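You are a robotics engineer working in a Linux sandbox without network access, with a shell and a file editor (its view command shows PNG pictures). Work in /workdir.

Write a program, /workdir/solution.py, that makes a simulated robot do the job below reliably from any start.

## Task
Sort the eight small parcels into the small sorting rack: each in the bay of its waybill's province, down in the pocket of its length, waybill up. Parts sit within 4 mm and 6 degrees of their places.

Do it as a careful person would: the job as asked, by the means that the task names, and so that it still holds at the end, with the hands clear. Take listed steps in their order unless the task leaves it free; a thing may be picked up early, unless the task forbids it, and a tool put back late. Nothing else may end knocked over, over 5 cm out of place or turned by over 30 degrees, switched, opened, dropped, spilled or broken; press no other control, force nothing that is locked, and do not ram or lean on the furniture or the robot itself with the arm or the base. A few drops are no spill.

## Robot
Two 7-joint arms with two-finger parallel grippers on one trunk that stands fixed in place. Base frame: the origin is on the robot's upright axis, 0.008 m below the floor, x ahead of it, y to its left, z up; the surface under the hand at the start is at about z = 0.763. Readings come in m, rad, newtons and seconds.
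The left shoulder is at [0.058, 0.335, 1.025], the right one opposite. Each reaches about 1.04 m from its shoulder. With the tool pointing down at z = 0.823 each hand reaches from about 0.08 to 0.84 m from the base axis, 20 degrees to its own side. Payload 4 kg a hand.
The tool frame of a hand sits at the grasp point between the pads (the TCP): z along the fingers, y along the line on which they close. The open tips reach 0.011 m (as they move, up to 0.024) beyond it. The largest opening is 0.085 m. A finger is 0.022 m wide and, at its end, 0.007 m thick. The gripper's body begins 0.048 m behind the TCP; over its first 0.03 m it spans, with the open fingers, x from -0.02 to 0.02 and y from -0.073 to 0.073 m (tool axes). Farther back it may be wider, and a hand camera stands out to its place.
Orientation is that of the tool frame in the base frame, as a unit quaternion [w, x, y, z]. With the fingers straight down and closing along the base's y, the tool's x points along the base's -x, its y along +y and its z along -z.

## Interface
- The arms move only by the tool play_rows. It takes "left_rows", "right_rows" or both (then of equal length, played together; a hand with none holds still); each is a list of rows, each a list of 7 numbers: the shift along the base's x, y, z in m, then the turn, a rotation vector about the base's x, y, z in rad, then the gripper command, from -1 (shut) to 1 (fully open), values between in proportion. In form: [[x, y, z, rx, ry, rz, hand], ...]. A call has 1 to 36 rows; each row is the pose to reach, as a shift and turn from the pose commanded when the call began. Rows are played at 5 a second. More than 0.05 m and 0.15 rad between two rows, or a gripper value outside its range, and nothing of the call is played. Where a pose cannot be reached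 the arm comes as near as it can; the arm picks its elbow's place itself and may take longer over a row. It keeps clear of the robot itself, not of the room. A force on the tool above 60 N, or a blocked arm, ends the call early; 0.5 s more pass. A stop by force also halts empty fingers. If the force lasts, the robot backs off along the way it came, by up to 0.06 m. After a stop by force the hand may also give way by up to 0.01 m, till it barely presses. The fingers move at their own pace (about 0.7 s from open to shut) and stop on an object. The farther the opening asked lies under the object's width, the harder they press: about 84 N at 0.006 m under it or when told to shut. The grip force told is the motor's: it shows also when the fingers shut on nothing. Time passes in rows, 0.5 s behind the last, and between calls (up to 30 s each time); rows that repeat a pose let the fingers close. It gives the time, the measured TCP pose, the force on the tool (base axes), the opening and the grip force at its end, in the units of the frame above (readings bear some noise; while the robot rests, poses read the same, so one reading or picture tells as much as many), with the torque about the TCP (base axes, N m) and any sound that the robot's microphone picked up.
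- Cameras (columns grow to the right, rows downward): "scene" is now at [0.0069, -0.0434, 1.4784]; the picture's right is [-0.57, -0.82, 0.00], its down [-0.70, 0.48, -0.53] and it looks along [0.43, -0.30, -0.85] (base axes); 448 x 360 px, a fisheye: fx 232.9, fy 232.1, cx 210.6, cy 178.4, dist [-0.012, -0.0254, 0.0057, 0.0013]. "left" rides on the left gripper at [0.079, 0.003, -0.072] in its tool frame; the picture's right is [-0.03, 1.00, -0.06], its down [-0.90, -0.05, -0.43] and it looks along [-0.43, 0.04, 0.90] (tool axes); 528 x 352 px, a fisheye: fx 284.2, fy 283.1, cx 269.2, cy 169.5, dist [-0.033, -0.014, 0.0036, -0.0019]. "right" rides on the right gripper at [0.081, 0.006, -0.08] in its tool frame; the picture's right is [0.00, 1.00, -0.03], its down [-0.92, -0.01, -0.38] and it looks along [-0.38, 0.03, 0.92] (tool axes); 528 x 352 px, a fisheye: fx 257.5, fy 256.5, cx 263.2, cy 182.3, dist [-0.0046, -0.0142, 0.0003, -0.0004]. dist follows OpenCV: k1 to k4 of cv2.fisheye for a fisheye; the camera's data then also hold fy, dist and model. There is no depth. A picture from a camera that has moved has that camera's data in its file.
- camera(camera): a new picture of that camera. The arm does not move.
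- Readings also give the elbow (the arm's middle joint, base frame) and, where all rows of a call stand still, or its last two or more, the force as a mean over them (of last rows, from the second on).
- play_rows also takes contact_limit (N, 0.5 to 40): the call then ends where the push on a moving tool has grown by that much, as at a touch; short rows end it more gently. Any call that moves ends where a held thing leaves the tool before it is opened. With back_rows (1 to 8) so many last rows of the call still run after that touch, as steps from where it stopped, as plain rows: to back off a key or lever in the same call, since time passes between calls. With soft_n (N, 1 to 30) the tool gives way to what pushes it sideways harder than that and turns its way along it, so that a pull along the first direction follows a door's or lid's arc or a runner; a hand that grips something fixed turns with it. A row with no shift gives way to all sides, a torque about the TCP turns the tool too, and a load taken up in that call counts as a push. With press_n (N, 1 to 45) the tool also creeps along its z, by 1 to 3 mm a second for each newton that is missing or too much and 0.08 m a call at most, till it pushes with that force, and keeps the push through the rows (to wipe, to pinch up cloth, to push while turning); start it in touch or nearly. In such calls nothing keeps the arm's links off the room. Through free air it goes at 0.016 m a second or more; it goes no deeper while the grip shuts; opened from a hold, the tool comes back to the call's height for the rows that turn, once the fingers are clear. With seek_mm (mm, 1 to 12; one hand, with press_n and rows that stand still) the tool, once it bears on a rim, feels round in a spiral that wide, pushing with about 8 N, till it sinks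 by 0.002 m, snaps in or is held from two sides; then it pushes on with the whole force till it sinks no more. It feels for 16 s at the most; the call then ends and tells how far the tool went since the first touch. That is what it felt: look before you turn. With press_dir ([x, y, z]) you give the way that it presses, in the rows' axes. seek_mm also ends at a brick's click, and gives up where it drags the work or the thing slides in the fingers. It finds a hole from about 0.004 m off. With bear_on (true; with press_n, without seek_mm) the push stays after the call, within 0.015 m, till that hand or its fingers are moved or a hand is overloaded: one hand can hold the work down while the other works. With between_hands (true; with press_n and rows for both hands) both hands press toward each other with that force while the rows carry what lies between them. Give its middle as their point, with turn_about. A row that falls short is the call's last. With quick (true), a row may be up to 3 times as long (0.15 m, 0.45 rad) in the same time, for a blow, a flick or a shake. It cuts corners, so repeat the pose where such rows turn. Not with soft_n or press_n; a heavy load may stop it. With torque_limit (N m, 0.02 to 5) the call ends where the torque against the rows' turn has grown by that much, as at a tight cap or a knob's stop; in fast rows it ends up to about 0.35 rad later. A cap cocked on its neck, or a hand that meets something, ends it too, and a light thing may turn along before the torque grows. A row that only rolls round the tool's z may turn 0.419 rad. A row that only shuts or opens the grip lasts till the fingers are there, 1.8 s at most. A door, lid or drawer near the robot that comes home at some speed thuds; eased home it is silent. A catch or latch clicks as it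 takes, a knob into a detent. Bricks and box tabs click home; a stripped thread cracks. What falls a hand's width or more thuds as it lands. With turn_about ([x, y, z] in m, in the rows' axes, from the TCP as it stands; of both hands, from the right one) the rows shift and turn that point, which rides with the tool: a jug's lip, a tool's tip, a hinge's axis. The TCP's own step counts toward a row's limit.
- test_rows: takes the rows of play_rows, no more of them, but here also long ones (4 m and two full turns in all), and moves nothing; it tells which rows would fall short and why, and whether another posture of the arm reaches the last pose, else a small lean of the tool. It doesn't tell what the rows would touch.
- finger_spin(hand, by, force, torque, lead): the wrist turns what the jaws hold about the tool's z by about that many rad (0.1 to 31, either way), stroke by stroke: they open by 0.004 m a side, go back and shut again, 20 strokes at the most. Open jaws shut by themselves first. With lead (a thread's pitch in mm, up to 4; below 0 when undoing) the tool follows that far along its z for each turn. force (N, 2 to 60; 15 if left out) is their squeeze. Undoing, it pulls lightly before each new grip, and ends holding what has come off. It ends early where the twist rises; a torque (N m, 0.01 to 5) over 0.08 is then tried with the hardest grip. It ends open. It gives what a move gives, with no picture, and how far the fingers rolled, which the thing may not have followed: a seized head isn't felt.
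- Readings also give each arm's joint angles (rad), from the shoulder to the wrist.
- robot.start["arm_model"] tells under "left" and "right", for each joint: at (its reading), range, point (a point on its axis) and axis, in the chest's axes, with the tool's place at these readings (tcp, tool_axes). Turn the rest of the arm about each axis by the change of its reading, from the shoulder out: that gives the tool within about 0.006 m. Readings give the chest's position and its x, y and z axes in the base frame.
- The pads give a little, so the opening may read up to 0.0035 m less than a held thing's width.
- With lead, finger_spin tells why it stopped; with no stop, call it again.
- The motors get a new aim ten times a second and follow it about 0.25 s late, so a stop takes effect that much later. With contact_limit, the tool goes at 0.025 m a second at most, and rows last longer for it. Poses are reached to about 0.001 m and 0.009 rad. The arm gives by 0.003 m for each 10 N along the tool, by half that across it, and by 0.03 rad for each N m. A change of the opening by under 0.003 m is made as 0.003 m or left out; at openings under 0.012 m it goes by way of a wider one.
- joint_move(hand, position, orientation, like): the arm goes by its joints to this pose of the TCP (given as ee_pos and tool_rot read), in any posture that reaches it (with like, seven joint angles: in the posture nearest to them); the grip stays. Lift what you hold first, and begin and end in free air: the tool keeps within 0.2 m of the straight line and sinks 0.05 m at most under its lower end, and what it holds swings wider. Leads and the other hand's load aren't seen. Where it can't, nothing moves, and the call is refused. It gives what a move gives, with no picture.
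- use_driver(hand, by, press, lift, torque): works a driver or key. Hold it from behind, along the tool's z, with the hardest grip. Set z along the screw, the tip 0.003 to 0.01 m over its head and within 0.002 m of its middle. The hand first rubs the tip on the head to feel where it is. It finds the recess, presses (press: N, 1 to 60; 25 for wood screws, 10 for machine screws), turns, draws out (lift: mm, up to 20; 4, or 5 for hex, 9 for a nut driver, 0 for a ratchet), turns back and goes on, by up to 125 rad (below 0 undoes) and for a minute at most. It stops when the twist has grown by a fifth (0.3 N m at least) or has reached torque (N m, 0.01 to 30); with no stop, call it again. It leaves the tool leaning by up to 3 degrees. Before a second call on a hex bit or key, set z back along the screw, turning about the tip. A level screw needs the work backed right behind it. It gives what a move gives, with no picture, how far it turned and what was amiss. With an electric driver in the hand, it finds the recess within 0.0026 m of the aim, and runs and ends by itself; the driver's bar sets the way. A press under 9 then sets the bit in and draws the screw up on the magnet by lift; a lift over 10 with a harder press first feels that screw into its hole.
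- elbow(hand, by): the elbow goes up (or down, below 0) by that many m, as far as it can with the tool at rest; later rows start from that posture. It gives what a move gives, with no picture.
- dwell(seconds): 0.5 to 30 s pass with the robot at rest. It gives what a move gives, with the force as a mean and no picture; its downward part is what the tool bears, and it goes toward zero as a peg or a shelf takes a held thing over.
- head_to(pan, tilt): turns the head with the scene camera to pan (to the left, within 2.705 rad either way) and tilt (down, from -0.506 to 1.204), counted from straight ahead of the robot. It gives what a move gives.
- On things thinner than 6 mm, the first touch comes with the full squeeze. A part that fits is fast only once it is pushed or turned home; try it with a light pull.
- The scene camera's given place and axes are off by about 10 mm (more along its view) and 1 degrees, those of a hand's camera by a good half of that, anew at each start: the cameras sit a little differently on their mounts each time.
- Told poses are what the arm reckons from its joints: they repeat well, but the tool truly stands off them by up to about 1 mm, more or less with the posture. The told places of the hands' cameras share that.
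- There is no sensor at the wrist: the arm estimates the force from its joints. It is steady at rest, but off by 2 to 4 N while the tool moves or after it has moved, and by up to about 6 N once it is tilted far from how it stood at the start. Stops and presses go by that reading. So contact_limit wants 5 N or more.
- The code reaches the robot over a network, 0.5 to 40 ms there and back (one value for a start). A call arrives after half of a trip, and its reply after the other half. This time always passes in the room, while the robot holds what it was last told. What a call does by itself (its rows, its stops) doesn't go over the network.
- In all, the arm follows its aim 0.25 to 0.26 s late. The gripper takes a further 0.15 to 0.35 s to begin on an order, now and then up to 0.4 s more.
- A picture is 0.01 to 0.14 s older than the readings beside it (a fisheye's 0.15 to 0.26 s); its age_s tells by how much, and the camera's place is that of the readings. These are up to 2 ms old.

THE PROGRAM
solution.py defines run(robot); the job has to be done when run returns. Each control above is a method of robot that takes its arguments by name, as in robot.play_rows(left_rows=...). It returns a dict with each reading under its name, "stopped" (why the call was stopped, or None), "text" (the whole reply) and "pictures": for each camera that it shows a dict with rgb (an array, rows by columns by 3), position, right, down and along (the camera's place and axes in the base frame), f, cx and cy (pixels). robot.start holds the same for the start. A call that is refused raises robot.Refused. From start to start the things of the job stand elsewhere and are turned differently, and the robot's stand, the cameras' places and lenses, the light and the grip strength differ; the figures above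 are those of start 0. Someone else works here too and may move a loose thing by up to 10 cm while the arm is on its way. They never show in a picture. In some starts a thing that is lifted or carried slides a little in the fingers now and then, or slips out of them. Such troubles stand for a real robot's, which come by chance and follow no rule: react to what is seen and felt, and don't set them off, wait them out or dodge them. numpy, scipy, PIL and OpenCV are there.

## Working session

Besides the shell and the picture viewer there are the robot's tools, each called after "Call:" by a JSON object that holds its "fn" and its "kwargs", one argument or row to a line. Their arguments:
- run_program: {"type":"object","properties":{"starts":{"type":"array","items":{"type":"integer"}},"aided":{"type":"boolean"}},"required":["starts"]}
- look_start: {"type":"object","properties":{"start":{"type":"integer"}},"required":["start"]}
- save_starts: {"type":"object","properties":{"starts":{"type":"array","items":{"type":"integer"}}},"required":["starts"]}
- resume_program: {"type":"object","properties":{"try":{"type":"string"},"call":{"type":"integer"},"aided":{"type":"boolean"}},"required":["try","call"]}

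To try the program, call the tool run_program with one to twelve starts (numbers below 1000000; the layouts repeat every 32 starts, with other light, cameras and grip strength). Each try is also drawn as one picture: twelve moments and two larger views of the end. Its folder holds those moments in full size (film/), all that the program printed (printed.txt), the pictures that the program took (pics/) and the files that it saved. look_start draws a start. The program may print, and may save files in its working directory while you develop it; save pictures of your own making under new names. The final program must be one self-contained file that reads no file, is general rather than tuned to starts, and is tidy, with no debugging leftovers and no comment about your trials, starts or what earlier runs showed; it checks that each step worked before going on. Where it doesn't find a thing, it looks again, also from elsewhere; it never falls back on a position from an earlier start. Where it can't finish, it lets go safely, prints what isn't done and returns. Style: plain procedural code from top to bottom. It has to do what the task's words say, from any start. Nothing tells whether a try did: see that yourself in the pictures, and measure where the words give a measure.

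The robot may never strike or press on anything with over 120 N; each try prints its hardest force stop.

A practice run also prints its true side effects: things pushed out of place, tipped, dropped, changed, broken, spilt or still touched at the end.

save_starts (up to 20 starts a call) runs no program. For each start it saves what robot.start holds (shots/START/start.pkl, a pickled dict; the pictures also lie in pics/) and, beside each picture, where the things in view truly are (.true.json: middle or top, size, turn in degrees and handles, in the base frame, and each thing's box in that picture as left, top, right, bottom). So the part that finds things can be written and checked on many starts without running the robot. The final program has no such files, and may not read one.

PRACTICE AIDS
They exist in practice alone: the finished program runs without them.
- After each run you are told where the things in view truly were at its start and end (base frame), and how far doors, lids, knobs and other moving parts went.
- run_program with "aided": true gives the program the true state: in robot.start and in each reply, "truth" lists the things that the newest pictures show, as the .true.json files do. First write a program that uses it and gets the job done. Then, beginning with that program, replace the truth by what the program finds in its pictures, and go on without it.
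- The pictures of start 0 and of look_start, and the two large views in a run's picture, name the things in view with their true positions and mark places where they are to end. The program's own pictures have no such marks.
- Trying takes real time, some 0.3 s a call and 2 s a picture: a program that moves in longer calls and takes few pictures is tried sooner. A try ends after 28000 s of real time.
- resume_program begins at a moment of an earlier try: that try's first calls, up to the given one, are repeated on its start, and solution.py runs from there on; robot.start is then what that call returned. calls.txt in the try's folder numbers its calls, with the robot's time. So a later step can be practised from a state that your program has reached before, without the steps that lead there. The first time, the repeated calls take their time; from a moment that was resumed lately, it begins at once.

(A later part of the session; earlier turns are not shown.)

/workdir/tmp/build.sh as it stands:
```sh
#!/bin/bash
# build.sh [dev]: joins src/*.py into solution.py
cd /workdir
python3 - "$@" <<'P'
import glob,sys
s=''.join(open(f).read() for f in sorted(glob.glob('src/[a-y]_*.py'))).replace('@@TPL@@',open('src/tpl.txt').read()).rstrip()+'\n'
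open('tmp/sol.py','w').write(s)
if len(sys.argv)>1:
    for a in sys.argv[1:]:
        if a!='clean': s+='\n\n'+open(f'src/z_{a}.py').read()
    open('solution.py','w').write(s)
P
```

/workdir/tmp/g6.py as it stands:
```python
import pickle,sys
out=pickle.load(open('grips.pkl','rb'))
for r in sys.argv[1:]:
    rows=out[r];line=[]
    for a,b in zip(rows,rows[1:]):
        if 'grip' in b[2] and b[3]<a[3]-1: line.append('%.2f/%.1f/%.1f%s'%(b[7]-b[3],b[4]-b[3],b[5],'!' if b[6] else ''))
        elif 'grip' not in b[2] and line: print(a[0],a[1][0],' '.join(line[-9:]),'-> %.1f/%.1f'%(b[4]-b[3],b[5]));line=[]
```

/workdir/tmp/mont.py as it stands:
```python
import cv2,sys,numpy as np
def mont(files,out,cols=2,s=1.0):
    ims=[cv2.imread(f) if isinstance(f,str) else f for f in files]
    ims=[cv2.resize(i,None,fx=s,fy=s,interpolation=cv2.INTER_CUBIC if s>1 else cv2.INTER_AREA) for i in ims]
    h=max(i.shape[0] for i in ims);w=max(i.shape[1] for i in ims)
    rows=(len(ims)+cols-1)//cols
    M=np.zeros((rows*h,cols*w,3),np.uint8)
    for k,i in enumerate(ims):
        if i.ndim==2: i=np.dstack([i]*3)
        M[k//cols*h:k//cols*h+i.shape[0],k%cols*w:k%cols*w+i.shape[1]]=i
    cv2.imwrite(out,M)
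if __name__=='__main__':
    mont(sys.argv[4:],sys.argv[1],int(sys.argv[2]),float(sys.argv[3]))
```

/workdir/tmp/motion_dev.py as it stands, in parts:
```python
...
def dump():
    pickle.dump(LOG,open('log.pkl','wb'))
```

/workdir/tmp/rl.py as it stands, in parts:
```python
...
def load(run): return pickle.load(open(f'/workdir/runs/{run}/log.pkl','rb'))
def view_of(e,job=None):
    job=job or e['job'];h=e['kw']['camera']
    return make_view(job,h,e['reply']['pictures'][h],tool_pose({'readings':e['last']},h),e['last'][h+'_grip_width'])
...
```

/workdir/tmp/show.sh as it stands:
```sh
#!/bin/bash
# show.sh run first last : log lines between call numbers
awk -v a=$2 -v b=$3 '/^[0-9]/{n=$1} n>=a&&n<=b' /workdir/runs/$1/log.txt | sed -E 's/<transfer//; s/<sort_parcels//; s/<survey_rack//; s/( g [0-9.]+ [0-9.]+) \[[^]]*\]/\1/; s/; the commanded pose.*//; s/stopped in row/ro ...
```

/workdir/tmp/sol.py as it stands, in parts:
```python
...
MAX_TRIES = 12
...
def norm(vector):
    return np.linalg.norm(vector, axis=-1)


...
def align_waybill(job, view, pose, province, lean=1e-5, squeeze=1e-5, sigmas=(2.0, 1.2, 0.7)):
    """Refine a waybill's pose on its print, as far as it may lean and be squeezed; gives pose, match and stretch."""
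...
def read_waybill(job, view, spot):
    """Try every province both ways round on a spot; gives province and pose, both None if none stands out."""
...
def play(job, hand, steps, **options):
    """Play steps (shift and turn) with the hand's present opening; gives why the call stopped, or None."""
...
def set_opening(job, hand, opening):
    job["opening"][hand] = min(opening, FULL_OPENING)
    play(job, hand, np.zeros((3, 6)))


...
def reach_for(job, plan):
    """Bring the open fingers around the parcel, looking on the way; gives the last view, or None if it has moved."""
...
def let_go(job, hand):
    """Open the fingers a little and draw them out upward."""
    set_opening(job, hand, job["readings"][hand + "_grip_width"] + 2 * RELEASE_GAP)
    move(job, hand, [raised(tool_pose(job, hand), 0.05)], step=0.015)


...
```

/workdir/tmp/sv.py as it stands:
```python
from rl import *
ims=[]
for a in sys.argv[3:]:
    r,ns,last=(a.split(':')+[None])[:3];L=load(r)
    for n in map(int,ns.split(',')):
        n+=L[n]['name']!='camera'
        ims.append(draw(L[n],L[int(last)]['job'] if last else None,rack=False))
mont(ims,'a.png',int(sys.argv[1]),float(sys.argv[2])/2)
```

```bash
cd /workdir/tmp && python3 - <<'E'
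import pickle
out=pickle.load(open('grips.pkl','rb'))
for r,a,b in (('037_start17',44,70),('037_start30',176,188),('037_start30',238,250)):
    print(r,' | '.join('%d %.1fs %.2f/%.1f/%.1f%s'%(x[0],x[8],x[7]-x[3],x[4]-x[3],x[5],'!' if x[6] else '') for x in out[r] if a<=x[0]<=b))
E
python3 g6.py $(python3 -c "
import pickle
print(*[r for r in pickle.load(open('grips.pkl','rb')) if r.endswith('start17') and '021'<r[:3]<'037'])") | cut -c1-150; grep -E "^59 " ../runs/037_start17/calls.txt | cut -c1-300
```

```text
037_start17 45 115.0s -16.00/0.8/0.0 | 47 118.4s -16.00/0.8/0.0 | 49 120.9s 0.60/0.6/0.9 | 50 122.2s -4.15/0.5/0.1 | 51 123.8s 0.85/0.8/0.4 | 52 125.1s -3.90/-0.0/0.1 | 53 126.4s 1.10/0.5/2.2 | 55 127.8s -3.65/0.7/0.0 | 56 129.7s 1.35/0.4/3.8 | 58 131.3s -3.40/0.5/0.0 | 59 133.3s 1.60/0.7/0.1! | 61 134.7s -3.15/0.0/0.1 | 62 136.0s 1.85/-0.3/0.1 | 64 137.6s -2.90/0.3/0.0 | 65 138.9s 2.10/-0.0/0.0 | 67 140.5s -2.65/0.5/0.1 | 68 142.0s 2.35/0.2/0.0 | 70 143.4s -2.40/0.8/0.1
037_start30 176 322.1s -16.00/-0.2/0.0 | 178 325.7s -16.00/-0.2/0.0 | 180 329.6s -16.00/-0.2/0.1 | 182 332.5s 0.60/0.4/0.1 | 183 334.0s -4.15/0.9/0.1 | 184 335.3s 0.85/0.4/2.4 | 185 336.8s -3.90/0.2/0.0 | 186 338.1s 1.10/0.9/2.3 | 187 343.1s 1.10/0.6/0.1 | 188 344.6s -8.52/-0.2/0.0
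037_start30 238 439.8s -16.00/0.6/0.0 | 240 443.5s -16.00/0.6/0.0 | 242 446.1s 0.60/0.4/0.4 | 243 447.4s -4.15/0.6/0.0 | 244 448.7s 0.85/0.7/0.1 | 245 450.0s -3.90/-0.1/0.0 | 246 451.3s 1.10/0.0/2.6 | 247 452.8s -3.65/0.5/0.2 | 248 454.3s 1.35/1.2/2.3 | 249 459.5s 1.35/0.3/0.0 | 250 461.0s -7.92/0.4/0.1
55 r 0.60/0.6/0.7 0.85/0.2/1.9 1.10/0.5/1.3 1.35/0.4/2.8 -> 0.4/2.9
85 r 0.60/-0.0/1.5 0.85/0.8/1.6 1.10/0.5/2.6 1.35/0.7/1.4 1.60/0.7/3.0 -> 0.7/3.2
110 r 0.60/0.6/0.2 0.85/0.2/1.7 1.10/1.1/1.0 1.35/0.7/2.4 1.60/0.7/3.9 -> 0.7/3.7
135 r 0.60/0.6/0.0 0.85/0.2/1.5 1.10/1.1/0.3 1.35/0.7/2.6 1.60/0.7/4.6 -> 0.7/4.1
160 l 0.60/0.6/0.2 0.85/0.2/2.0 1.10/0.5/1.6 1.35/0.4/2.8 -> 0.4/2.4
183 l 0.60/0.6/0.2 0.85/0.2/1.9 1.10/1.1/1.6 1.35/0.7/3.0 -> 0.7/2.9
206 l 0.60/0.6/0.1 0.85/0.2/2.1 1.10/1.1/0.8 1.35/0.7/2.9 -> 0.7/2.7
231 l 0.60/-0.0/1.7 0.85/0.8/0.9 1.10/0.5/2.6 1.35/0.7/1.5 1.60/0.7/3.4 -> 0.7/3.1
59 133.3 s play_rows
```

```bash
cd /workdir/tmp && python3 - <<'E'
import pickle,numpy as np
out=pickle.load(open('grips.pkl','rb'))
for r,rows in out.items():
    x=[(round(x[4],1),x[5]) for x in rows if x[3]<1]
    if x: print(r,x[:4])
for r in ('037_start17','037_start30','037_start2','037_start23','035_start100','033_start33','037_start9'):
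    for h in ('left','right'):
        x=np.array([b[4]-b[3] for a,b in zip(out[r],out[r][1:]) if b[1]==h and b[5]<0.4 and b[3]<a[3]-1 and b[3]<80])
        y=np.array([b[4]-b[3] for a,b in zip(out[r],out[r][1:]) if b[1]==h and b[5]<0.4 and b[3]>a[3]+1 and b[3]<80])
        u=np.unique([round(b[4],1) for b in out[r] if b[1]==h and 42<b[4]<58])
        if len(x): print(r,h,'close %.2f±%.2f'%(x.mean(),x.std()),'open %.2f±%.2f'%(y.mean(),y.std()),u[:12])
E
grep -h "hand\|grip" ../start0/*.txt 2>/dev/null | head; ls ../start0
```

```text
030_start22 [(0.0, 39.5), (0.0, 39.2), (0.0, 39.3), (0.0, 39.1)]
032_start24 [(0.0, 46.8), (0.0, 46.7), (0.0, 46.2), (0.0, 46.5)]
033_start27 [(0.0, 38.4), (0.0, 38.6), (0.0, 38.7), (0.0, 38.3)]
033_start33 [(0.0, 58.9), (0.0, 58.0), (0.0, 58.5), (0.0, 58.3)]
037_start30 [(0.0, 42.6), (0.0, 43.5), (0.0, 42.3), (0.0, 42.9)]
037_start17 right close 0.21±0.32 open 0.20±0.32 [42.3 43.5 44.4 44.9 45.6 46.4 47.6 47.9 48.5 49.1 49.6 50.3]
037_start30 left close 0.32±0.35 open 0.25±0.32 [52.4 53.6 54.  54.4 54.7 55.3 55.6]
037_start30 right close 0.42±0.25 open 0.25±0.33 [53.6 54.  54.4 54.7 55.3 55.6 56.  56.3 56.9 57.2]
037_start2 left close 0.66±0.00 open 0.13±0.29 [51.1 51.5 51.8 52.6 56.2 56.5 56.9 57.2]
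037_start2 right close 0.69±0.12 open 0.17±0.30 [51.1 51.5 51.8 52.6 56.2 56.5 56.9 57.2]
037_start23 right close 0.47±0.40 open 0.28±0.39 [49.9 50.4 50.9 51.2 53.6 54.7 55.2 56. ]
035_start100 right close 0.18±0.17 open 0.09±0.31 [47.2 47.5 48.1 55.6 56.  56.3]
033_start33 left close 0.17±0.31 open 0.20±0.30 [42.4 42.9 43.5 44.  44.5 44.8 45.1 45.6 46.1 46.4 46.7 47.7]
033_start33 right close 0.17±0.27 open 0.23±0.36 [45.1 45.6 46.1 46.4 46.7 47.2 48.  48.3 48.8 49.3 50.4 50.9]
037_start9 left close 0.73±0.09 open 0.08±0.34 [55.6 56.  56.3]
037_start9 right close 0.53±0.26 open 0.07±0.35 [55.3 55.6 56.  56.3]
pics
```

```bash
cd /workdir/tmp && python3 - <<'E'
import pickle,numpy as np,collections
out=pickle.load(open('grips.pkl','rb'))
rows=out['037_start17']
print(' '.join('%.2f:%.1f'%(x[3],x[4]) for x in rows if 61<=x[0]<=135 and 'grip' in x[2]))
for r in ('037_start30',):
  for h in ('left',):
    d=collections.defaultdict(list)
    for x in out[r]:
        if x[1]==h and 'grip' in x[2] and x[7]-x[3]<-1: d[round(x[3],2)].append(round(x[4],1))
    print({k:v for k,v in sorted(d.items())})
E
```

```text
51.68:51.7 46.68:46.4 51.43:51.7 46.43:46.4 51.18:51.7 46.18:46.4 50.93:51.7 45.93:46.4 50.68:50.3 45.68:45.6 50.43:50.3 45.43:45.6 50.18:50.3 45.18:45.6 49.93:50.3 44.93:45.6 49.68:49.6 44.68:44.4 49.43:49.6 44.43:44.4 49.18:49.6 44.18:44.4 48.93:49.6 43.93:44.4 48.68:48.5 43.68:43.5 48.43:48.5 43.43:43.5 48.18:48.5 43.18:43.5 47.93:48.5 42.93:43.5 47.68:47.6 42.68:42.3 47.43:47.6 42.43:42.3 47.18:47.6 42.18:42.3 46.93:47.6 41.93:42.3 46.68:46.4 41.68:41.7 46.43:46.4 41.43:41.7 46.18:46.4 41.18:41.7 45.93:46.4 40.93:41.7 45.68:45.6 40.68:40.8
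{58.18: [58.0], 58.43: [58.3], 58.68: [58.9, 58.9], 58.93: [59.6, 59.6], 59.18: [59.6, 58.9, 58.9, 59.6], 59.43: [59.9, 59.9, 59.9, 59.9, 59.9, 59.9, 59.9, 59.9, 59.9, 59.6, 59.9, 59.9], 59.68: [59.6, 59.6, 59.6, 59.6, 59.6, 59.6, 59.6, 59.6, 59.6, 60.5, 59.9, 59.9], 59.93: [60.5, 60.5, 60.5, 60.5, 60.5, 60.5, 60.5, 60.5, 60.5, 60.5, 59.9, 59.6]}
```

```bash
cd /workdir && cat > src/z_free.py <<'E'
def run(robot):
    import pickle
    rng = np.random.default_rng(0)
    out = []

    def go(tag, ws):
        r = robot.play_rows(right_rows=[[0, 0, 0, 0, 0, 0, float(w / 42.5 - 1)] for w in ws])
        out.append((tag, ws[-1], r["right_grip_width"] * 1e3, r["right_grip_force"], r["time_s"]))
    for w in np.arange(52, 48, -0.125):
        go("open", [85] * 3)
        go("fromopen", [w] * 3)
    for w in np.arange(52, 48, -0.125):
        go("w58", [58] * 3)
        go("from58", [w] * 3)
    for w in np.arange(60, 56, -0.125):
        go("wvar", [w] * 3)
        go("to50", [50.3] * 3)
    for w in np.arange(52, 48, -0.125):
        go("w58r", [58] * 3)
        go("ramp", list(np.linspace(58, w, 12)) + [w] * 2)
    for w in np.arange(58, 45, -0.5):
        go("small", [w] * 3)
    pickle.dump(out, open("free.pkl", "wb"))
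E
tmp/build.sh free
```

```text
(no output)
```

Call:
{"fn": "run_program", "kwargs": {
  "starts": [17],
  "aided": true
}}

```text
start 17: the program ran to its end; ended at 486 s after 282 calls; force stops 0; side effects: none; picture: runs/038_start17/film.png
truly, at the start (base frame, m): long small parcel middle [0.702, 0.177, 0.767], turned 97.0 degrees; short small parcel middle [0.699, 0.271, 0.77], turned 137.0 degrees; short small parcel middle [0.564, 0.159, 0.768], turned -96.0 degrees; long small parcel middle [0.584, -0.426, 0.765], turned -100.0 degrees; short small parcel middle [0.698, -0.437, 0.771], turned -116.0 degrees; long small parcel middle [0.567, 0.248, 0.766], turned 100.0 degrees; long small parcel middle [0.724, -0.364, 0.768], turned 50.0 degrees; short small parcel middle [0.568, -0.334, 0.769], turned -106.0 degrees; grey post tray middle [0.648, 0.211, 0.752], turned -83.0 degrees; green post tray middle [0.643, -0.399, 0.752], turned -96.0 degrees; small sorting rack middle [0.669, -0.094, 0.779], turned -93.0 degrees
truly, at the end (base frame, m): long small parcel middle [0.702, 0.177, 0.767], turned 97.0 degrees; short small parcel middle [0.699, 0.271, 0.77], turned 137.0 degrees; short small parcel middle [0.564, 0.159, 0.768], turned -96.0 degrees; long small parcel middle [0.584, -0.426, 0.765], turned -100.0 degrees; short small parcel middle [0.698, -0.437, 0.771], turned -116.0 degrees; long small parcel middle [0.567, 0.248, 0.766], turned 100.0 degrees; long small parcel middle [0.724, -0.364, 0.768], turned 50.0 degrees; short small parcel middle [0.568, -0.334, 0.769], turned -106.0 degrees; grey post tray middle [0.648, 0.211, 0.752], turned -83.0 degrees; green post tray middle [0.643, -0.399, 0.752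], turned -96.0 degrees; small sorting rack middle [0.669, -0.094, 0.779], turned -93.0 degrees
```

```bash
cd /workdir && python3 - <<'E'
import pickle,glob
o=pickle.load(open(glob.glob('runs/038*/free.pkl')[0],'rb'))
for t in ('fromopen','w58','from58','wvar','to50','ramp','small'):
    print(t,' '.join('%.1f'%x[2] for x in o if x[0]==t))
E
```

```text
fromopen 52.4 52.4 52.4 52.4 51.2 51.2 51.2 51.2 51.2 51.2 51.2 51.2 50.3 50.3 50.3 50.3 50.3 50.3 50.3 49.1 49.1 49.1 49.1 49.1 49.1 49.1 49.1 48.5 48.5 48.5 48.5 48.5
w58 58.5 58.5 58.5 58.5 58.5 58.5 58.5 58.5 58.5 58.5 58.5 58.5 58.5 58.5 58.5 58.5 58.5 58.5 58.5 58.5 58.5 58.5 58.5 58.5 58.5 58.5 58.5 58.5 58.5 58.5 58.5 58.5
from58 52.4 52.4 52.4 51.2 51.2 51.2 51.2 51.2 51.2 51.2 51.2 51.2 50.3 50.3 50.3 50.3 50.3 50.3 50.3 49.1 49.1 49.1 49.1 49.1 49.1 49.1 49.1 48.5 48.5 48.5 48.5 48.5
wvar 60.4 60.4 60.4 59.2 59.2 59.2 59.2 59.2 59.2 59.2 59.2 59.2 58.5 58.5 58.5 58.5 58.5 58.5 58.5 58.5 57.1 57.1 57.1 57.1 57.1 57.1 57.1 56.4 56.4 56.4 56.4 56.4
to50 50.3 50.3 50.3 50.3 50.3 50.3 50.3 50.3 50.3 50.3 50.3 50.3 50.3 50.3 50.3 50.3 50.3 50.3 50.3 50.3 50.3 50.3 50.3 50.3 50.3 50.3 50.3 50.3 50.3 50.3 50.3 50.3
ramp 52.4 52.4 52.4 52.4 52.4 52.4 52.4 52.4 52.4 52.4 52.0 52.0 52.0 52.0 52.0 49.1 51.2 49.1 49.1 51.2 49.1 48.8 50.8 49.6 49.6 49.6 48.5 48.5 49.6 47.9 49.1 47.9
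small 58.0 58.0 58.0 58.0 55.3 55.3 55.3 55.3 55.3 55.3 52.0 52.0 52.0 52.0 52.0 52.0 49.1 49.1 49.1 49.1 49.1 49.1 46.1 46.1 46.1 46.1
```

```bash
cd /workdir && cat > src/z_exp.py <<'E'
_count = [0]
_G = open("grips.txt", "w")


def transfer(job, plan):
    hand, kind = plan["hand"], plan["kind"]
    job["tries"][kind].append(job["parcels"][kind] @ plan["grip"])
    view = reach_for(job, plan)
    if not view:
        return
    job["tries"][kind] *= MAX_TRIES
    mode = ["still3", "still1", "move1", "move6"][_count[0] % 4]
    _count[0] += 1
    w = plan["span"]
    sign = [1]

    def rows(n, moving):
        a = np.zeros((n, 6))
        if moving:
            a[:, 2] = sign[0] * 0.0015 * (1 - np.arange(n) % 2)
            if n % 2:
                sign[0] *= -1
        return a
    line = []
    for s in (1.0, 1.5, 1.75, 2.0, 2.25, 2.5):
        set_opening(job, hand, w + 0.005)
        job["opening"][hand] = w - s / 1e3
        out = []
        for n in (int(mode[-1]), 1, 1):
            t = job["readings"]["time_s"]
            stop = play(job, hand, rows(n, mode[0] == "m"))
            r = job["readings"]
            out.append("%.1f/%.0f%s%s" % ((w - r[hand + "_grip_width"]) * 1e3, r[hand + "_grip_force"], "!" if stop else "", "" if out else "t%.1f" % (r["time_s"] - t)))
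        line.append("%.2f: %s" % (s, " ".join(out)))
    print(mode, kind[0][:3], kind[1][0], hand[0], " | ".join(line), file=_G, flush=True)
    let_go(job, hand)
    if _count[0] == 8:
        raise RuntimeError("enough")
E
tmp/build.sh exp
```

```text
(no output)
```

Call:
{"fn": "run_program", "kwargs": {
  "starts": [30,23],
  "aided": true
}}

```text
start 30: the program ran to its end; ended at 461 s after 304 calls; force stops 0; side effects: none; picture: runs/039_start30/film.png
truly, at the start (base frame, m): long small parcel middle [0.676, -0.527, 0.784], turned -70.0 degrees; short small parcel middle [0.552, -0.553, 0.787], turned -79.0 degrees; short small parcel middle [0.673, -0.43, 0.785], turned -83.0 degrees; long small parcel middle [0.576, 0.133, 0.782], turned 94.0 degrees; short small parcel middle [0.717, 0.131, 0.788], turned 100.0 degrees; long small parcel middle [0.537, -0.457, 0.783], turned -104.0 degrees; long small parcel middle [0.716, 0.237, 0.785], turned -82.0 degrees; short small parcel middle [0.575, 0.235, 0.786], turned 57.0 degrees; green post tray middle [0.64, 0.189, 0.766], turned -84.0 degrees; small sorting rack middle [0.616, -0.138, 0.798], turned -93.0 degrees; grey post tray middle [0.599, -0.497, 0.766], turned -83.0 degrees
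truly, at the end (base frame, m): long small parcel middle [0.676, -0.527, 0.784], turned -70.0 degrees; short small parcel middle [0.552, -0.554, 0.787], turned -79.0 degrees; short small parcel middle [0.673, -0.43, 0.785], turned -83.0 degrees; long small parcel middle [0.577, 0.134, 0.782], turned 94.0 degrees; short small parcel middle [0.718, 0.131, 0.788], turned 99.0 degrees; long small parcel middle [0.538, -0.457, 0.783], turned -104.0 degrees; long small parcel middle [0.717, 0.236, 0.785], turned -82.0 degrees; short small parcel middle [0.577, 0.233, 0.786], turned 56.0 degrees; grey post tray middle [0.599, -0.497, 0.766], turned -83.0 degrees; green post tray middle [0.641, 0.189, 0.766], turned -84.0 degrees
Stopped: enough
Not sorted: long parcel for JIANGSU, short parcel for JIANGSU, long parcel for ZHEJIANG, short parcel for ZHEJIANG, long parcel for HENAN, short parcel for HENAN, long parcel for SHANDONG, short parcel for SHANDONG

start 23: the program ran to its end; ended at 465 s after 302 calls; force stops 0; side effects: small zhejiang long broken; small henan long broken; small zhejiang short broken; picture: runs/039_start23/film.png
truly, at the start (base frame, m): long small parcel middle [0.575, 0.27, 0.784], turned 96.0 degrees; short small parcel middle [0.53, -0.313, 0.787], turned -64.0 degrees; short small parcel middle [0.679, -0.418, 0.785], turned 147.0 degrees; long small parcel middle [0.667, -0.328, 0.782], turned -91.0 degrees; short small parcel middle [0.542, 0.188, 0.788], turned -78.0 degrees; long small parcel middle [0.521, -0.411, 0.783], turned 94.0 degrees; long small parcel middle [0.684, 0.168, 0.785], turned -93.0 degrees; short small parcel middle [0.689, 0.282, 0.786], turned -146.0 degrees; small sorting rack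 middle [0.573, -0.081, 0.796], turned -90.0 degrees; grey post tray middle [0.635, 0.227, 0.767], turned -93.0 degrees; green post tray middle [0.591, -0.375, 0.767], turned -91.0 degrees
truly, at the end (base frame, m): long small parcel middle [0.575, 0.27, 0.784], turned 96.0 degrees; short small parcel middle [0.53, -0.313, 0.787], turned -64.0 degrees; short small parcel middle [0.679, -0.418, 0.785], turned 147.0 degrees; long small parcel middle [0.667, -0.327, 0.782], turned -91.0 degrees; short small parcel middle [0.542, 0.189, 0.788], turned -78.0 degrees; long small parcel middle [0.521, -0.411, 0.783], turned 94.0 degrees; long small parcel middle [0.684, 0.168, 0.785], turned -93.0 degrees; short small parcel middle [0.689, 0.281, 0.786], turned -146.0 degrees; green post tray middle [0.591, -0.375, 0.767], turned -91.0 degrees; grey post tray middle [0.635, 0.227, 0.767], turned -93.0 degrees
Stopped: enough
Not sorted: long parcel for JIANGSU, short parcel for JIANGSU, long parcel for ZHEJIANG, short parcel for ZHEJIANG, long parcel for HENAN, short parcel for HENAN, long parcel for SHANDONG, short parcel for SHANDONG
```

```bash
cd /workdir && cat runs/039_start30/grips.txt; echo; cat runs/039_start23/grips.txt
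```

```text
still3 JIA s r 1.00: 0.3/1t1.5 0.3/1 0.3/1 | 1.50: 0.9/2t1.7 0.9/2 0.9/2 | 1.75: 1.2/4t1.5 1.2/3 1.2/3 | 2.00: 2.3/7t1.7 2.3/6 2.3/7 | 2.25: 1.2/2t1.5 1.2/1 1.2/1 | 2.50: 2.0/3t1.5 2.0/2 2.0/2
still1 HEN s r 1.00: 0.9/1t0.9 0.9/2 0.9/1 | 1.50: 1.2/3t0.9 1.2/3 1.2/3 | 1.75: 2.3/7t1.4 2.3/7 2.3/6 | 2.00: 1.2/1t0.9 1.2/1 1.2/1 | 2.25: 1.6/3t0.9 1.6/2 1.6/3 | 2.50: 2.0/4t1.1 2.0/4 2.0/4
move1 SHA s r 1.00: 0.9/2t1.2 0.3/2 0.9/1 | 1.50: 1.2/3t1.2 1.2/3 1.2/3 | 1.75: 2.0/8t1.2 2.0/8 2.0/8 | 2.00: 1.2/4t1.2 1.2/3 1.2/4 | 2.25: 1.6/5t1.2 1.6/5 1.6/5 | 2.50: 1.6/5t1.2 1.6/5 1.6/5
move6 JIA l r 1.00: 0.3/2t1.7 0.3/1 0.0/2 | 1.50: 0.9/2t1.8 0.9/2 0.9/3 | 1.75: 1.2/4t1.7 1.2/3 1.2/3 | 2.00: 1.2/4t1.7 1.6/4 1.2/4 | 2.25: 1.6/5t1.7 1.6/4 1.6/5 | 2.50: 1.6/5t1.7 1.6/5 1.6/5
still3 ZHE l r 1.00: 0.3/2t1.3 0.3/2 0.3/2 | 1.50: 0.9/3t1.3 0.9/2 0.9/2 | 1.75: 1.2/4t1.5 1.2/3 1.2/4 | 2.00: 1.2/5t1.5 1.2/4 1.2/4 | 2.25: 1.6/6t1.5 1.6/5 1.6/5 | 2.50: 1.6/6t1.5 1.6/5 1.6/5
still1 SHA l r 1.00: 0.0/2t0.9 0.0/2 0.0/3 | 1.50: 0.3/3t1.1 0.3/2 0.9/3 | 1.75: 1.2/3t1.1 1.2/4 1.2/4 | 2.00: 1.2/5t1.1 1.2/4 1.2/4 | 2.25: 1.2/5t0.9 1.2/5 1.2/5 | 2.50: 1.2/6t1.1 1.2/5 1.2/5
move1 HEN l l 1.00: 0.0/1t1.2 0.0/1 0.0/1 | 1.50: 1.6/9t1.2 1.6/8 1.6/8 | 1.75: 1.2/4t1.2 1.2/4 1.2/4 | 2.00: 1.2/4t1.2 1.2/4 1.2/5 | 2.25: 1.6/5t1.2 1.6/5 1.6/5 | 2.50: 1.6/5t1.3 1.6/6 1.6/5
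move6 ZHE s l 1.00: 0.0/2t1.7 0.3/1 0.0/1 | 1.50: 0.9/3t1.8 0.9/2 0.9/3 | 1.75: 1.2/4t1.7 1.2/3 1.2/3 | 2.00: 1.2/4t1.7 1.6/4 1.6/4 | 2.25: 1.6/5t1.7 1.6/5 1.6/4 | 2.50: 1.6/6t1.7 1.6/5 1.6/5

still3 HEN s r 1.00: 0.6/2t1.4 0.6/2 0.6/2 | 1.50: 0.6/2t1.4 0.6/3 0.6/3 | 1.75: 0.6/3t1.6 0.6/2 0.6/3 | 2.00: 0.6/3t1.3 0.6/3 0.6/3 | 2.25: 0.6/4t1.8 0.6/4 0.6/4 | 2.50: 1.1/7t2.0 1.1/6 1.1/6
still1 JIA s r 1.00: 0.6/2t1.1 0.6/2 0.6/2 | 1.50: 0.6/3t1.1 0.6/2 0.6/3 | 1.75: 0.6/2t1.1 0.6/3 0.6/3 | 2.00: 0.6/3t1.1 0.6/3 0.6/3 | 2.25: 1.6/19t2.3 1.1/0! 1.6/0 | 2.50: 1.6/2t1.1 1.6/2 1.6/2
move1 JIA l r 1.00: 0.3/1t1.3 0.3/1 0.3/0 | 1.50: 0.6/2t1.3 0.6/2 0.6/2 | 1.75: 0.6/2t1.9 0.6/3 0.6/3 | 2.00: 0.6/2t1.9 0.6/3 0.6/3 | 2.25: 1.6/11t1.2 0.6/4 0.6/4 | 2.50: 1.1/7t1.2 1.1/7 1.1/7
move6 SHA s r 1.00: 0.3/1t1.8 0.6/2 0.3/2 | 1.50: 0.6/2t1.8 0.6/2 0.6/2 | 1.75: 0.6/2t1.8 0.6/3 0.6/3 | 2.00: 0.6/2t1.8 0.6/2 0.6/3 | 2.25: 0.6/4t2.2 0.6/4 0.6/4 | 2.50: 1.1/6t2.2 1.1/6 1.1/7
still3 SHA l r 1.00: 0.6/2t1.7 0.6/2 0.6/2 | 1.50: 0.6/2t1.4 0.6/2 0.6/3 | 1.75: 0.6/3t1.4 0.6/3 0.6/3 | 2.00: 1.1/1!t2.5 1.1/2 1.1/1 | 2.25: 1.6/2t1.3 1.6/2 1.6/3 | 2.50: 1.6/2t1.5 1.6/3 1.6/3
still1 HEN l l 1.00: 0.6/2t1.1 0.3/2 0.3/2 | 1.50: 0.6/3t1.1 0.6/3 0.6/3 | 1.75: 0.6/3t1.2 0.6/2 0.6/3 | 2.00: 5.4/18t1.9 -0.0/0! 2.6/0 | 2.25: 1.9/0t1.1 1.9/0 1.9/0 | 2.50: 2.6/0t0.9 2.6/0 2.6/0
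move1 ZHE l l 1.00: 0.3/0t1.3 0.3/2 0.3/1 | 1.50: 0.6/3t1.2 0.6/2 0.6/3 | 1.75: 0.6/3t1.3 0.6/3 0.6/2 | 2.00: 1.6/11t1.3 2.2/0! 2.2/0 | 2.25: 2.2/0t1.3 2.2/0 2.2/0 | 2.50: 2.2/0t1.3 2.2/0 2.2/0
move6 ZHE s l 1.00: 0.6/1t1.8 0.6/2 0.6/1 | 1.50: 0.6/3t1.7 0.6/3 0.6/3 | 1.75: 0.6/3t1.7 0.6/3 0.6/3 | 2.00: 2.2/0!t2.4 2.2/0 2.2/0 | 2.25: 2.2/0t1.7 2.2/0 2.2/0 | 2.50: 2.2/0t1.7 2.2/0 2.2/0
```

```bash
cd /workdir/runs && for r in 037_start30 037_start17 037_start2 037_start9; do echo $r; awk '/plan_next/{p=$0; sub(/.*plan_next/,"",p); k=substr(p,1,24); sub(/.*grip/,"",p); sub(/parcel.*pick/,"",p); sub(/place.*/,"",p); first=1; if(line)print line; line=""} /^[0-9].*carry/{for(i=1;i<=NF;i++) if($i=="g") f=$(i+2)} /measure_held/{m=$0; sub(/.*measure_held/,"",m); if(first) line=k p " F" f " " m; else line=line m; first=0} END{print line}' $r/log.txt | sed -E "s/array//g; s/[(),']//g; s/  +/ /g; s/\[ /[/g" | cut -c1-170; done
```

```text
037_start30
 JIANGSU short [0. 0. -5.] [7. 20. 0.] F2.8 [0.2 0.4 -5.1 0. 20. 0.1] [0. 0.6 -4.8 0. 20.1 0.1] [0. 0.3 -5. -0. 20.4 0.4]
 HENAN short r [0. 0. -5.] [11. 20. -0.] F2.8 [-0. 0.4 -3.8 0.2 20.2 0.1] [-0. 0.5 -3.8 0.2 20.2 0.2] [0.4 0.5 -4. 0.1 20.6 0. ]
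 SHANDONG short [0. 0. -5.] [10. 20. -0.] F2.2 [-0.3 -0.4 -4.2 -179.5 20.1 -0.8] [-0.7 -0. -4.3 -179.6 20.3 -0.6] [-0. -0.7 -4.6 -179.2 20.4 -0.5]
 JIANGSU long [0. 0. 1.] [-15. 20. -0.] F1.7 [-0.8 0.6 1.8 0.1 20.3 0.1] [-1.2 0.6 1.6 0.2 20. 0.2] [-0.8 0.4 1.4 0.2 20.3 -0. ]
 ZHEJIANG long [0. 0. 1.] [20. 20. -0.] F8.9 [-0.6 0.3 1.7 0. 19.6 0.5] [-0.3 0.3 1.3 0. 19.7 0.4] [-0.6 0.5 1.4 0.1 19.6 0.4]
 HENAN long le [0. 0. 12.] [5. 11. -0.] F3.7 [-0.5 0.7 12. 0.1 11.5 -0. ] [-0.3 0.5 12.2 0.1 11.7 -0.1] [-0.2 0.3 11.6 0.1 11.7 0. ]
 ZHEJIANG short [20. -0. -5.] [-34. 43. 0.] F7.3 [21. -0.4 -4.5 179.1 43.1 2. ] [21. -0.4 -4.7 179. 43.2 2. ] [20.6 -0.2 -4.6 179.1 43. 2. ]
 SHANDONG long [0. 0. 5.] [-4. 11. 18.] F9.1 [-0.2 -0.3 5.9 -179.9 11. 0.7] [-0.1 -0.1 5.5 -179.8 11. 0.7] [-0.2 -0.3 5.5 -179.8 11.3 0.5]

037_start17
 ZHEJIANG short [0. 0. 0.] [-16. 20. -0.] F1.4 [0.3 0.6 0.3 0.5 20.2 -0.1] [0.2 0.3 0.1 0.3 20.1 -0. ] [-0.1 0.6 -0.2 0.1 19.9 -0.1]
 SHANDONG short [0. 0. 0.] [-26. 29. -0.] F3.3 [-0. 0.5 1.4 0.6 28.8 -0.4] [0.1 0.7 1.4 0.5 28.9 -0.5] [0.1 0.7 1.2 0.7 29.4 -1. ]
 SHANDONG long [0. 0. 6.] [-10. 20. -0.] F3.0 [0.2 0.3 6.6 0.3 20.5 0.2] [0.4 0.4 6.8 0.3 20.7 0.1] [0. 0.6 6.6 0.3 21.3 -0.1]
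 HENAN long ri [0. 0. 6.] [-40. 20. -0.] F3.1 [0. -0.5 6.9 180. 20.2 0.1] [0.2 -0.3 6.7 -179.9 20.4 0.3] [-0. -0.3 7. -179.9 20.6 0.2]
 JIANGSU short [0. 0. 0.] [-7. 20. 0.] F5.5 [-0.3 0.3 1.2 0. 20.7 -0.3] [-0.2 0.1 1.2 0. 20.7 -0.2] [-0.2 -0.1 1.2 -0.1 21.5 0.1]
 HENAN short l [0. 0. 0.] [47. 20. -0.] F3.9 [-1. 0.1 1.7 179.9 21.3 0.2] [-1.3 -0.2 2. 179.8 21.4 0.3] [-0.8 0.3 1.9 179.7 22.4 0.6]
 JIANGSU long [0. 0. 6.] [10. 20. -0.] F2.8 [-0.2 -0.2 5.8 -179.9 19.7 -0.1] [-0.2 0.1 6.2 -179.9 19.7 -0.2] [0.1 -0.4 5.9 -180. 19.2 0. ]
 ZHEJIANG long [0. 0. 6.] [6. 29. -0.] F3.0 [-0.6 0. 6.7 -179.7 28.2 0.2] [-0.5 -0.2 6.5 -179.7 28. 0.1] [-0.5 0. 5.7 -179.7 27.7 0.2]

037_start2
 ZHEJIANG short [0. 0. -3.] [-1. 20. -0.] F3.1 [0.6 0.4 -1.9 0.3 20. 0. ] [0.9 0.1 -1.8 0.2 19.8 0.1] [0.6 0.5 -2.2 0.1 20.2 -0.1]
 JIANGSU short [0. 0. -3.] [-29. 20. 0.] F3.0 [0.5 -0.4 -2.4 -179.8 19.2 0.2] [0.7 -0.3 -2.1 -179.6 19.1 0.2] [0.2 -0.3 -2.4 -179.8 18.4 -0.1]
 SHANDONG long [0. 0. 3.] [4. 20. 0.] F3.4 [-0.1 0.3 3.8 0.1 20.5 0.3] [-0.2 0.6 4. 0.1 20.6 0.2] [-0.1 0. 3.6 0.1 21. 0.6]
 JIANGSU long [0. 0. 3.] [21. 20. 0.] F3.1 [-1.2 0.3 4. 0. 20.3 0.4] [-1. 0.2 3.8 0. 20.4 0.5] [-0.9 0.4 3.6 -0. 20.5 0.8]
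 HENAN short l [0. 0. -3.] [-63. 20. -0.] F4.0 [-0.1 0.2 -2.4 0.3 20.7 -0.5] [-0.1 0.4 -2.6 0.3 20.8 -0.3] [-0.2 0.1 -2.4 0.3 20.4 -0.6]
 HENAN long le [0. 0. 3.] [-6. 20. -0.] F3.7 [0.4 0.2 3.7 0.2 19.9 0.2] [0.3 -0.1 4. 0.1 19.8 0.2] [0.4 0.2 3.4 0.1 19.3 0.3]
 ZHEJIANG long [0. 0. 3.] [-32. 20. 0.] F3.5 [0.5 -0.5 4. -179.7 19.3 -0.2] [0.4 -0.2 3.6 -179.8 19.2 -0.2] [0.1 -0.1 3.9 -179.8 18.6 -0.4]
 SHANDONG short [0. 0. -3.] [-56. 20. -0.] F3.5 [0. 0. -1.1 0.4 22.8 0.6] [0.1 0.1 -0.8 0.2 22.8 0.8] [-0.5 0.3 -1.1 -0.6 25.1 2.5]

037_start9
 HENAN short r [0. 0. -5.] [40. 20. 0.] F3.4 [0.7 0.5 -4.9 0.1 19.6 0.5] [0.5 0.4 -4.6 0.1 19.8 0.5] [0.6 0.8 -5.1 0.2 19.6 0.4]
 ZHEJIANG short [0. 0. -5.] [-78. 20. -0.] F3.6 [0.4 -0.4 -5.3 -179.8 18.8 0.2] [0.4 -0.3 -5.7 -179.9 18.5 0.4] [-0.2 -0.2 -5.3 -180. 17.1 0.3]
 ZHEJIANG long [0. 0. 1.] [-6. 20. 0.] F3.6 [-0.3 -0.2 1.4 -179.5 20.7 -0.3] [-0.3 -0.3 1.3 -179.5 20.6 -0.3] [-0. -0.5 1.2 -179.7 20.4 -0.5]
 JIANGSU long [0. 0. 1.] [5. 20. 0.] F4.9 [0.4 0.5 0.9 -0.1 19.4 0.3] [0.3 0.5 0.5 -0. 19.3 0.3] [0.6 0.8 1. -0.1 19.2 0.5]
 JIANGSU short [0. 0. -5.] [-67. 20. 0.] F3.3 [-0.2 0.2 -4.8 -0.3 20.3 0.3] [-0.1 0.1 -5. -0.3 20.3 0.3] [0.4 0. -4.4 -0.4 20.3 0.6]
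 HENAN long le [0. 0. 1.] [-4. 20. 0.] F3.7 [-0.3 0.3 2.3 -179.7 20.8 -0.1] [-0.5 -0.2 2.6 -179.7 21.2 -0.1] [-3.5 0. 2.2 -179.6 17.9 -0.3] [-3.7 -0.3 2.1 -179.7 17.8 -0.
 SHANDONG long [0. 0. 1.] [-1. 20. 0.] F3.3 [1.2 0.2 1.8 0. 18.8 -0.2] [1.3 0.2 2.1 0. 19.2 -0.3] [0.8 0. 1.2 -0.1 19.1 -0.1]
 SHANDONG short [0. 0. -5.] [-44. 20. -0.] F3.4 [-0.2 0.5 -4.3 0.2 20.5 -0.4] [-0.1 0.1 -4.2 0.2 20.7 -0.4] [-0.3 0. -4.5 0.2 21.5 -0.6]
```

```bash
cd /workdir/tmp && ./show.sh 037_start30 180 191 | cut -c1-130; ./show.sh 037_start30 240 252 | cut -c1-130; python3 sv.py 3 1 037_start30:181,190,241,252,264,445
```

```text
180 329.6 r move<reach_for [576.4 133. 805. ] [3.9 20.1 0.1] F [0.1, -2.3, 0.8] g 0.0716 0.1 
181 PIC right reach_for 427 44
 note_parcels [ZHEs, SHAl]
182 332.5 r set_opening<close_on<grip_lightly<grip_parcel [576.5 133. 805.3] [3.9 20.1 0.1] F [-0.1, -2.5, 0.9] g 0.0556 0.1 
183 334.0 r set_opening<close_on<grip_lightly<grip_parcel [576.5 132.9 805.3] [3.9 20.1 0.1] F [-0.1, -2.3, 0.8] g 0.0608 0.1 
184 335.3 r set_opening<close_on<grip_lightly<grip_parcel [576.5 132.8 805.4] [4.1 20.1 -0. ] F [-0.8, -3.1, 1.4] g 0.0553 2.4 
185 336.8 r set_opening<close_on<grip_lightly<grip_parcel [576.5 132.8 805.4] [4.1 20.1 -0. ] F [-0.2, -2.4, 1.0] g 0.0599 0.0 
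186 338.1 r set_opening<close_on<grip_lightly<grip_parcel [576.5 132.8 805.4] [4.1 20.1 -0. ] F [-0.2, -2.4, 1.1] g 0.0556 2.3 
 grip_parcel (True, np.False_)
187 343.1 r move<carry [540.6 -177.4 899.7] [-3.4 20. 0.3] F [-0.9, 0.5, -1.7] g 0.0553 0.1 
188 344.6 r set_opening<let_go [540.6 -177.4 899.8] [-3.4 20. 0.3] F [-1.0, 0.5, -1.7] g 0.0641 0.0 
189 346.3 r move<let_go [540.5 -178.2 949.7] [-3.4 20. 0.3] F [1.4, -1.1, 1.1] g 0.0641 0.0 
190 PIC right transfer 446 45
 note_parcels [HENs, SHAs]
191 348.3 r move<travel<look_at<search [498.8 -187. 1038.5] [-0.1 23. -0.2] F [0.9, -0.6, 1.2] g 0.0851 0.1 
240 443.5 l move<reach_for [715.5 236.7 822.2] [8.1 19.8 -0.1] F [-0.2, 0.6, -0.5] g 0.0724 0.0 
241 PIC left reach_for 568 66
 note_parcels [HENl]
242 446.1 l set_opening<close_on<grip_lightly<grip_parcel [715.6 237. 822.5] [8.1 20. -0.1] F [0.2, 1.2, -0.4] g 0.0556 0.4 
243 447.4 l set_opening<close_on<grip_lightly<grip_parcel [715.6 237. 822.5] [8.1 20. -0.1] F [0.4, 0.7, -0.6] g 0.0605 0.0 
244 448.7 l set_opening<close_on<grip_lightly<grip_parcel [715.6 237. 822.5] [8.1 20. -0.1] F [0.4, 0.7, -0.6] g 0.0556 0.1 
245 450.0 l set_opening<close_on<grip_lightly<grip_parcel [715.6 237. 822.5] [8.1 20. -0.1] F [0.4, 0.7, -0.6] g 0.0596 0.0 
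246 451.3 l set_opening<close_on<grip_lightly<grip_parcel [715.6 237. 822.5] [8.1 20. -0.1] F [0.4, 0.7, -0.4] g 0.0547 2.6 
247 452.8 l set_opening<close_on<grip_lightly<grip_parcel [715.6 237. 822.6] [8.1 20. -0.1] F [0.4, 0.7, -0.5] g 0.0599 0.2 
248 454.3 l set_opening<close_on<grip_lightly<grip_parcel [715.6 237. 822.5] [8.1 20. -0.1] F [0.4, 0.6, -0.8] g 0.0556 2.3 
 grip_parcel (True, np.False_)
249 459.5 l move<carry [551.6 -6. 916.9] [-3.1 19.9 -0. ] F [0.5, 0.0, 0.4] g 0.0547 0.0 
250 461.0 l set_opening<let_go [551.6 -5.9 916.9] [-3.7 19.9 -0. ] F [-0.4, 0.2, 0.8] g 0.0641 0.1 
251 462.7 l move<let_go [550.9 -6.2 966.6] [-3.7 19.9 -0. ] F [-0.2, 0.3, -2.1] g 0.0641 0.0 
252 PIC left transfer 591 68
 note_parcels [ZHEs, JIAs, HENs, SHAs, JIAl, ZHEl, SHAl]Traceback (most recent call last):
  File "/workdir/tmp/sv.py", line 7, in <module>
    ims.append(draw(L[n],L[int(last)]['job'] if last else None,rack=False))
               ~~~~^^^^^^^^^^^^^^^^^^^^^^^^^^^^^^^^^^^^^^^^^^^^^^^^^^^^^^^
  File "/workdir/tmp/rl.py", line 17, in draw
    job=job or e['job'];v=v or view_of(e,job);im=cv2.resize(np.asarray(v['lens']['rgb'])[...,::-1],None,fx=2,fy=2,interpolation=cv2.INTER_CUBIC)
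                               ~~~~~~~^^^^^^^
  File "/workdir/tmp/rl.py", line 8, in view_of
    job=job or e['job'];h=e['kw']['camera']
                          ~~~~~~~^^^^^^^^^^
KeyError: 'camera'
```

View /workdir/tmp/a.png

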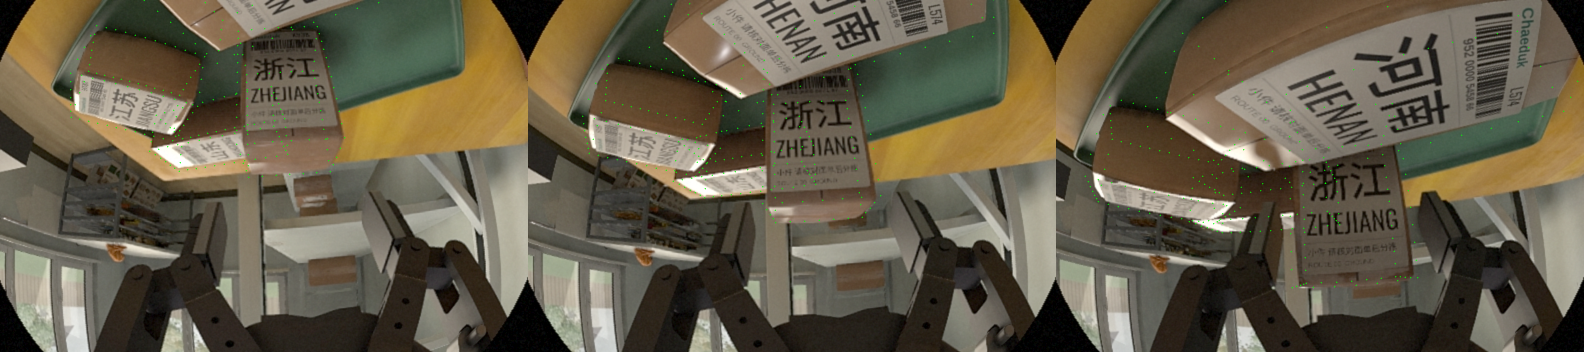

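```bash
cd /workdir/tmp && cat > g7.py <<'E'
from rl import *
import glob,os
seen=set()
for r in sorted(glob.glob('/workdir/runs/0*'),reverse=True):
    r=os.path.basename(r)
    if int(r[:3])<int(sys.argv[1]) or not os.path.exists(f'/workdir/runs/{r}/log.pkl') or r[9:] in seen: continue
    L=load(r)
    idx=[e['n'] for e in L[1:] if e['name']=='camera' and e['chain'].startswith('grip')]
    if not idx: continue
    idx=[i for i in idx if i<idx[0]+16]
    seen.add(r[9:])
    first=max(e['n'] for e in L[1:idx[0]] if e['name']=='camera')
    job=L[first]['job'];v0=view_of(L[first],job);h=v0['hand']
    kind=min(job['parcels'],key=lambda k:norm(job['parcels'][k][:3,3]-v0['tool'][:3,3]))
    pose=read_waybill(job,v0,job['parcels'][kind])[1];w=job['scale']*52
    w0=align_waybill(job,v0,pose,kind[0],squeeze=0.1)[2]
    o=[]
    for i in idx:
        n=w*(w0-align_waybill(job,view_of(L[i],job),pose,kind[0],squeeze=0.1)[2])
        o.append('%.2f:%.1fN,n%.2f,r%.1f'%(w-L[i]['job']['opening'][h]*1e3,L[i]['last'][h+'_grip_force'],n,w-L[i]['last'][h+'_grip_width']*1e3))
    c=next((e for e in L[idx[-1]:] if 'carry' in e['chain']),None)
    print(r[9:],kind[0][:3]+kind[1][0],' '.join(o),'=> %.1f:%.0fN,r%.1f'%(w-c['job']['opening'][h]*1e3,c['last'][h+'_grip_force'],w-c['last'][h+'_grip_width']*1e3) if c else '')
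    del L
E
python3 g7.py 21
```

```text
9 HENs 0.85:3.0N,n0.29,r0.7 1.10:0.7N,n0.16,r0.7 1.35:2.8N,n0.50,r0.7 => 1.4:4N,r0.7
30 JIAs 1.10:1.7N,n0.74,r1.1 1.35:1.6N,n0.55,r1.1 1.60:2.9N,n1.08,r1.4 => 1.6:3N,r1.4
27 ZHEs 1.10:2.4N,n0.29,r0.6 1.35:0.9N,n0.04,r0.3 1.60:3.0N,n0.33,r0.6 => 3.8:13N,r1.4
23 HENs 0.85:1.5N,n0.18,r0.5 1.10:0.2N,n0.02,r0.2 1.35:1.5N,n0.23,r0.5 1.60:2.7N,n0.31,r0.5 => 3.8:10N,r1.5
2 ZHEs 1.10:2.1N,n0.78,r1.0 1.35:1.5N,n0.62,r0.7 1.60:3.6N,n1.02,r1.0 => 1.6:3N,r1.0
17 ZHEs 1.10:2.2N,n0.47,r0.6 1.35:3.8N,n0.80,r0.9 1.60:0.1N,n8.03,r0.9 1.85:0.1N,n7.79,r2.1 2.10:0.0N,n7.74,r2.1 2.35:0.0N,n7.73,r2.1 => 8.6:1N,r8.0
103 HENs 1.10:2.3N,n0.41,r0.8 1.35:1.5N,n0.26,r0.8 1.60:3.8N,n0.56,r0.8 => 1.6:4N,r1.0
102 SHAs 0.85:1.4N,n0.14,r0.4 1.10:1.3N,n0.00,r0.4 1.35:2.7N,n0.25,r0.7 => 3.8:10N,r1.2
33 HENs 0.85:3.6N,n0.15,r0.4 1.10:1.7N,n-0.02,r-0.1 1.35:5.3N,n0.25,r0.4 => 3.8:25N,r1.2
31 HENs 0.60:1.7N,n0.19,r-0.0 0.85:0.5N,n0.17,r-0.0 1.10:4.8N,n0.36,r0.7 => 3.8:18N,r1.4
29 HENs 0.60:2.5N,n0.23,r0.2 0.85:1.6N,n0.17,r0.2 1.10:5.2N,n0.33,r0.7 => 3.8:23N,r1.5
104 HENs 0.85:3.3N,n0.05,r0.4 1.10:0.6N,n-0.05,r0.4 1.35:3.8N,n0.10,r0.4 => 3.8:11N,r0.7
101 ZHEs 0.85:3.9N,n0.17,r0.1 1.10:2.4N,n0.09,r0.1 1.35:5.9N,n0.25,r0.7 => 3.8:18N,r1.0
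100 SHAs 0.60:2.1N,n0.17,r-0.1 0.85:1.7N,n0.30,r0.5 1.10:2.9N,n0.34,r0.5 => 3.8:10N,r0.8
25 JIAs 1.10:3.6N,n0.12,r-0.0 1.35:4.7N,n0.12,r-0.0 1.60:4.0N,n0.12,r-0.0 => 3.8:22N,r0.5
24 ZHEl 0.85:2.9N,n0.16,r0.3 1.10:1.8N,n0.01,r0.3 1.35:4.3N,n0.26,r0.6 => 3.8:17N,r1.5
22 JIAs 0.60:1.6N,n0.10,r0.0 0.85:4.3N,n0.15,r0.0 1.10:4.5N,n0.14,r0.0 => 3.8:21N,r0.5
28 ZHEs 1.85:2.1N,n0.03,r0.4 => 4.7:11N,r0.7
6 SHAs 0.60:2.8N,n0.07,r0.3 
21 JIAs 1.10:4.8N,n0.16,r0.3 
19 JIAs 0.85:3.2N,n0.26,r0.5 
18 JIAs 1.10:4.1N,n0.27,r0.4 
16 JIAs 0.60:2.3N,n0.18,r0.2 
14 ZHEs 1.10:3.7N,n0.21,r0.4 
13 HENs 0.85:4.6N,n-0.00,r0.2 
12 HENs 0.60:2.7N,n0.05,r0.0 
```

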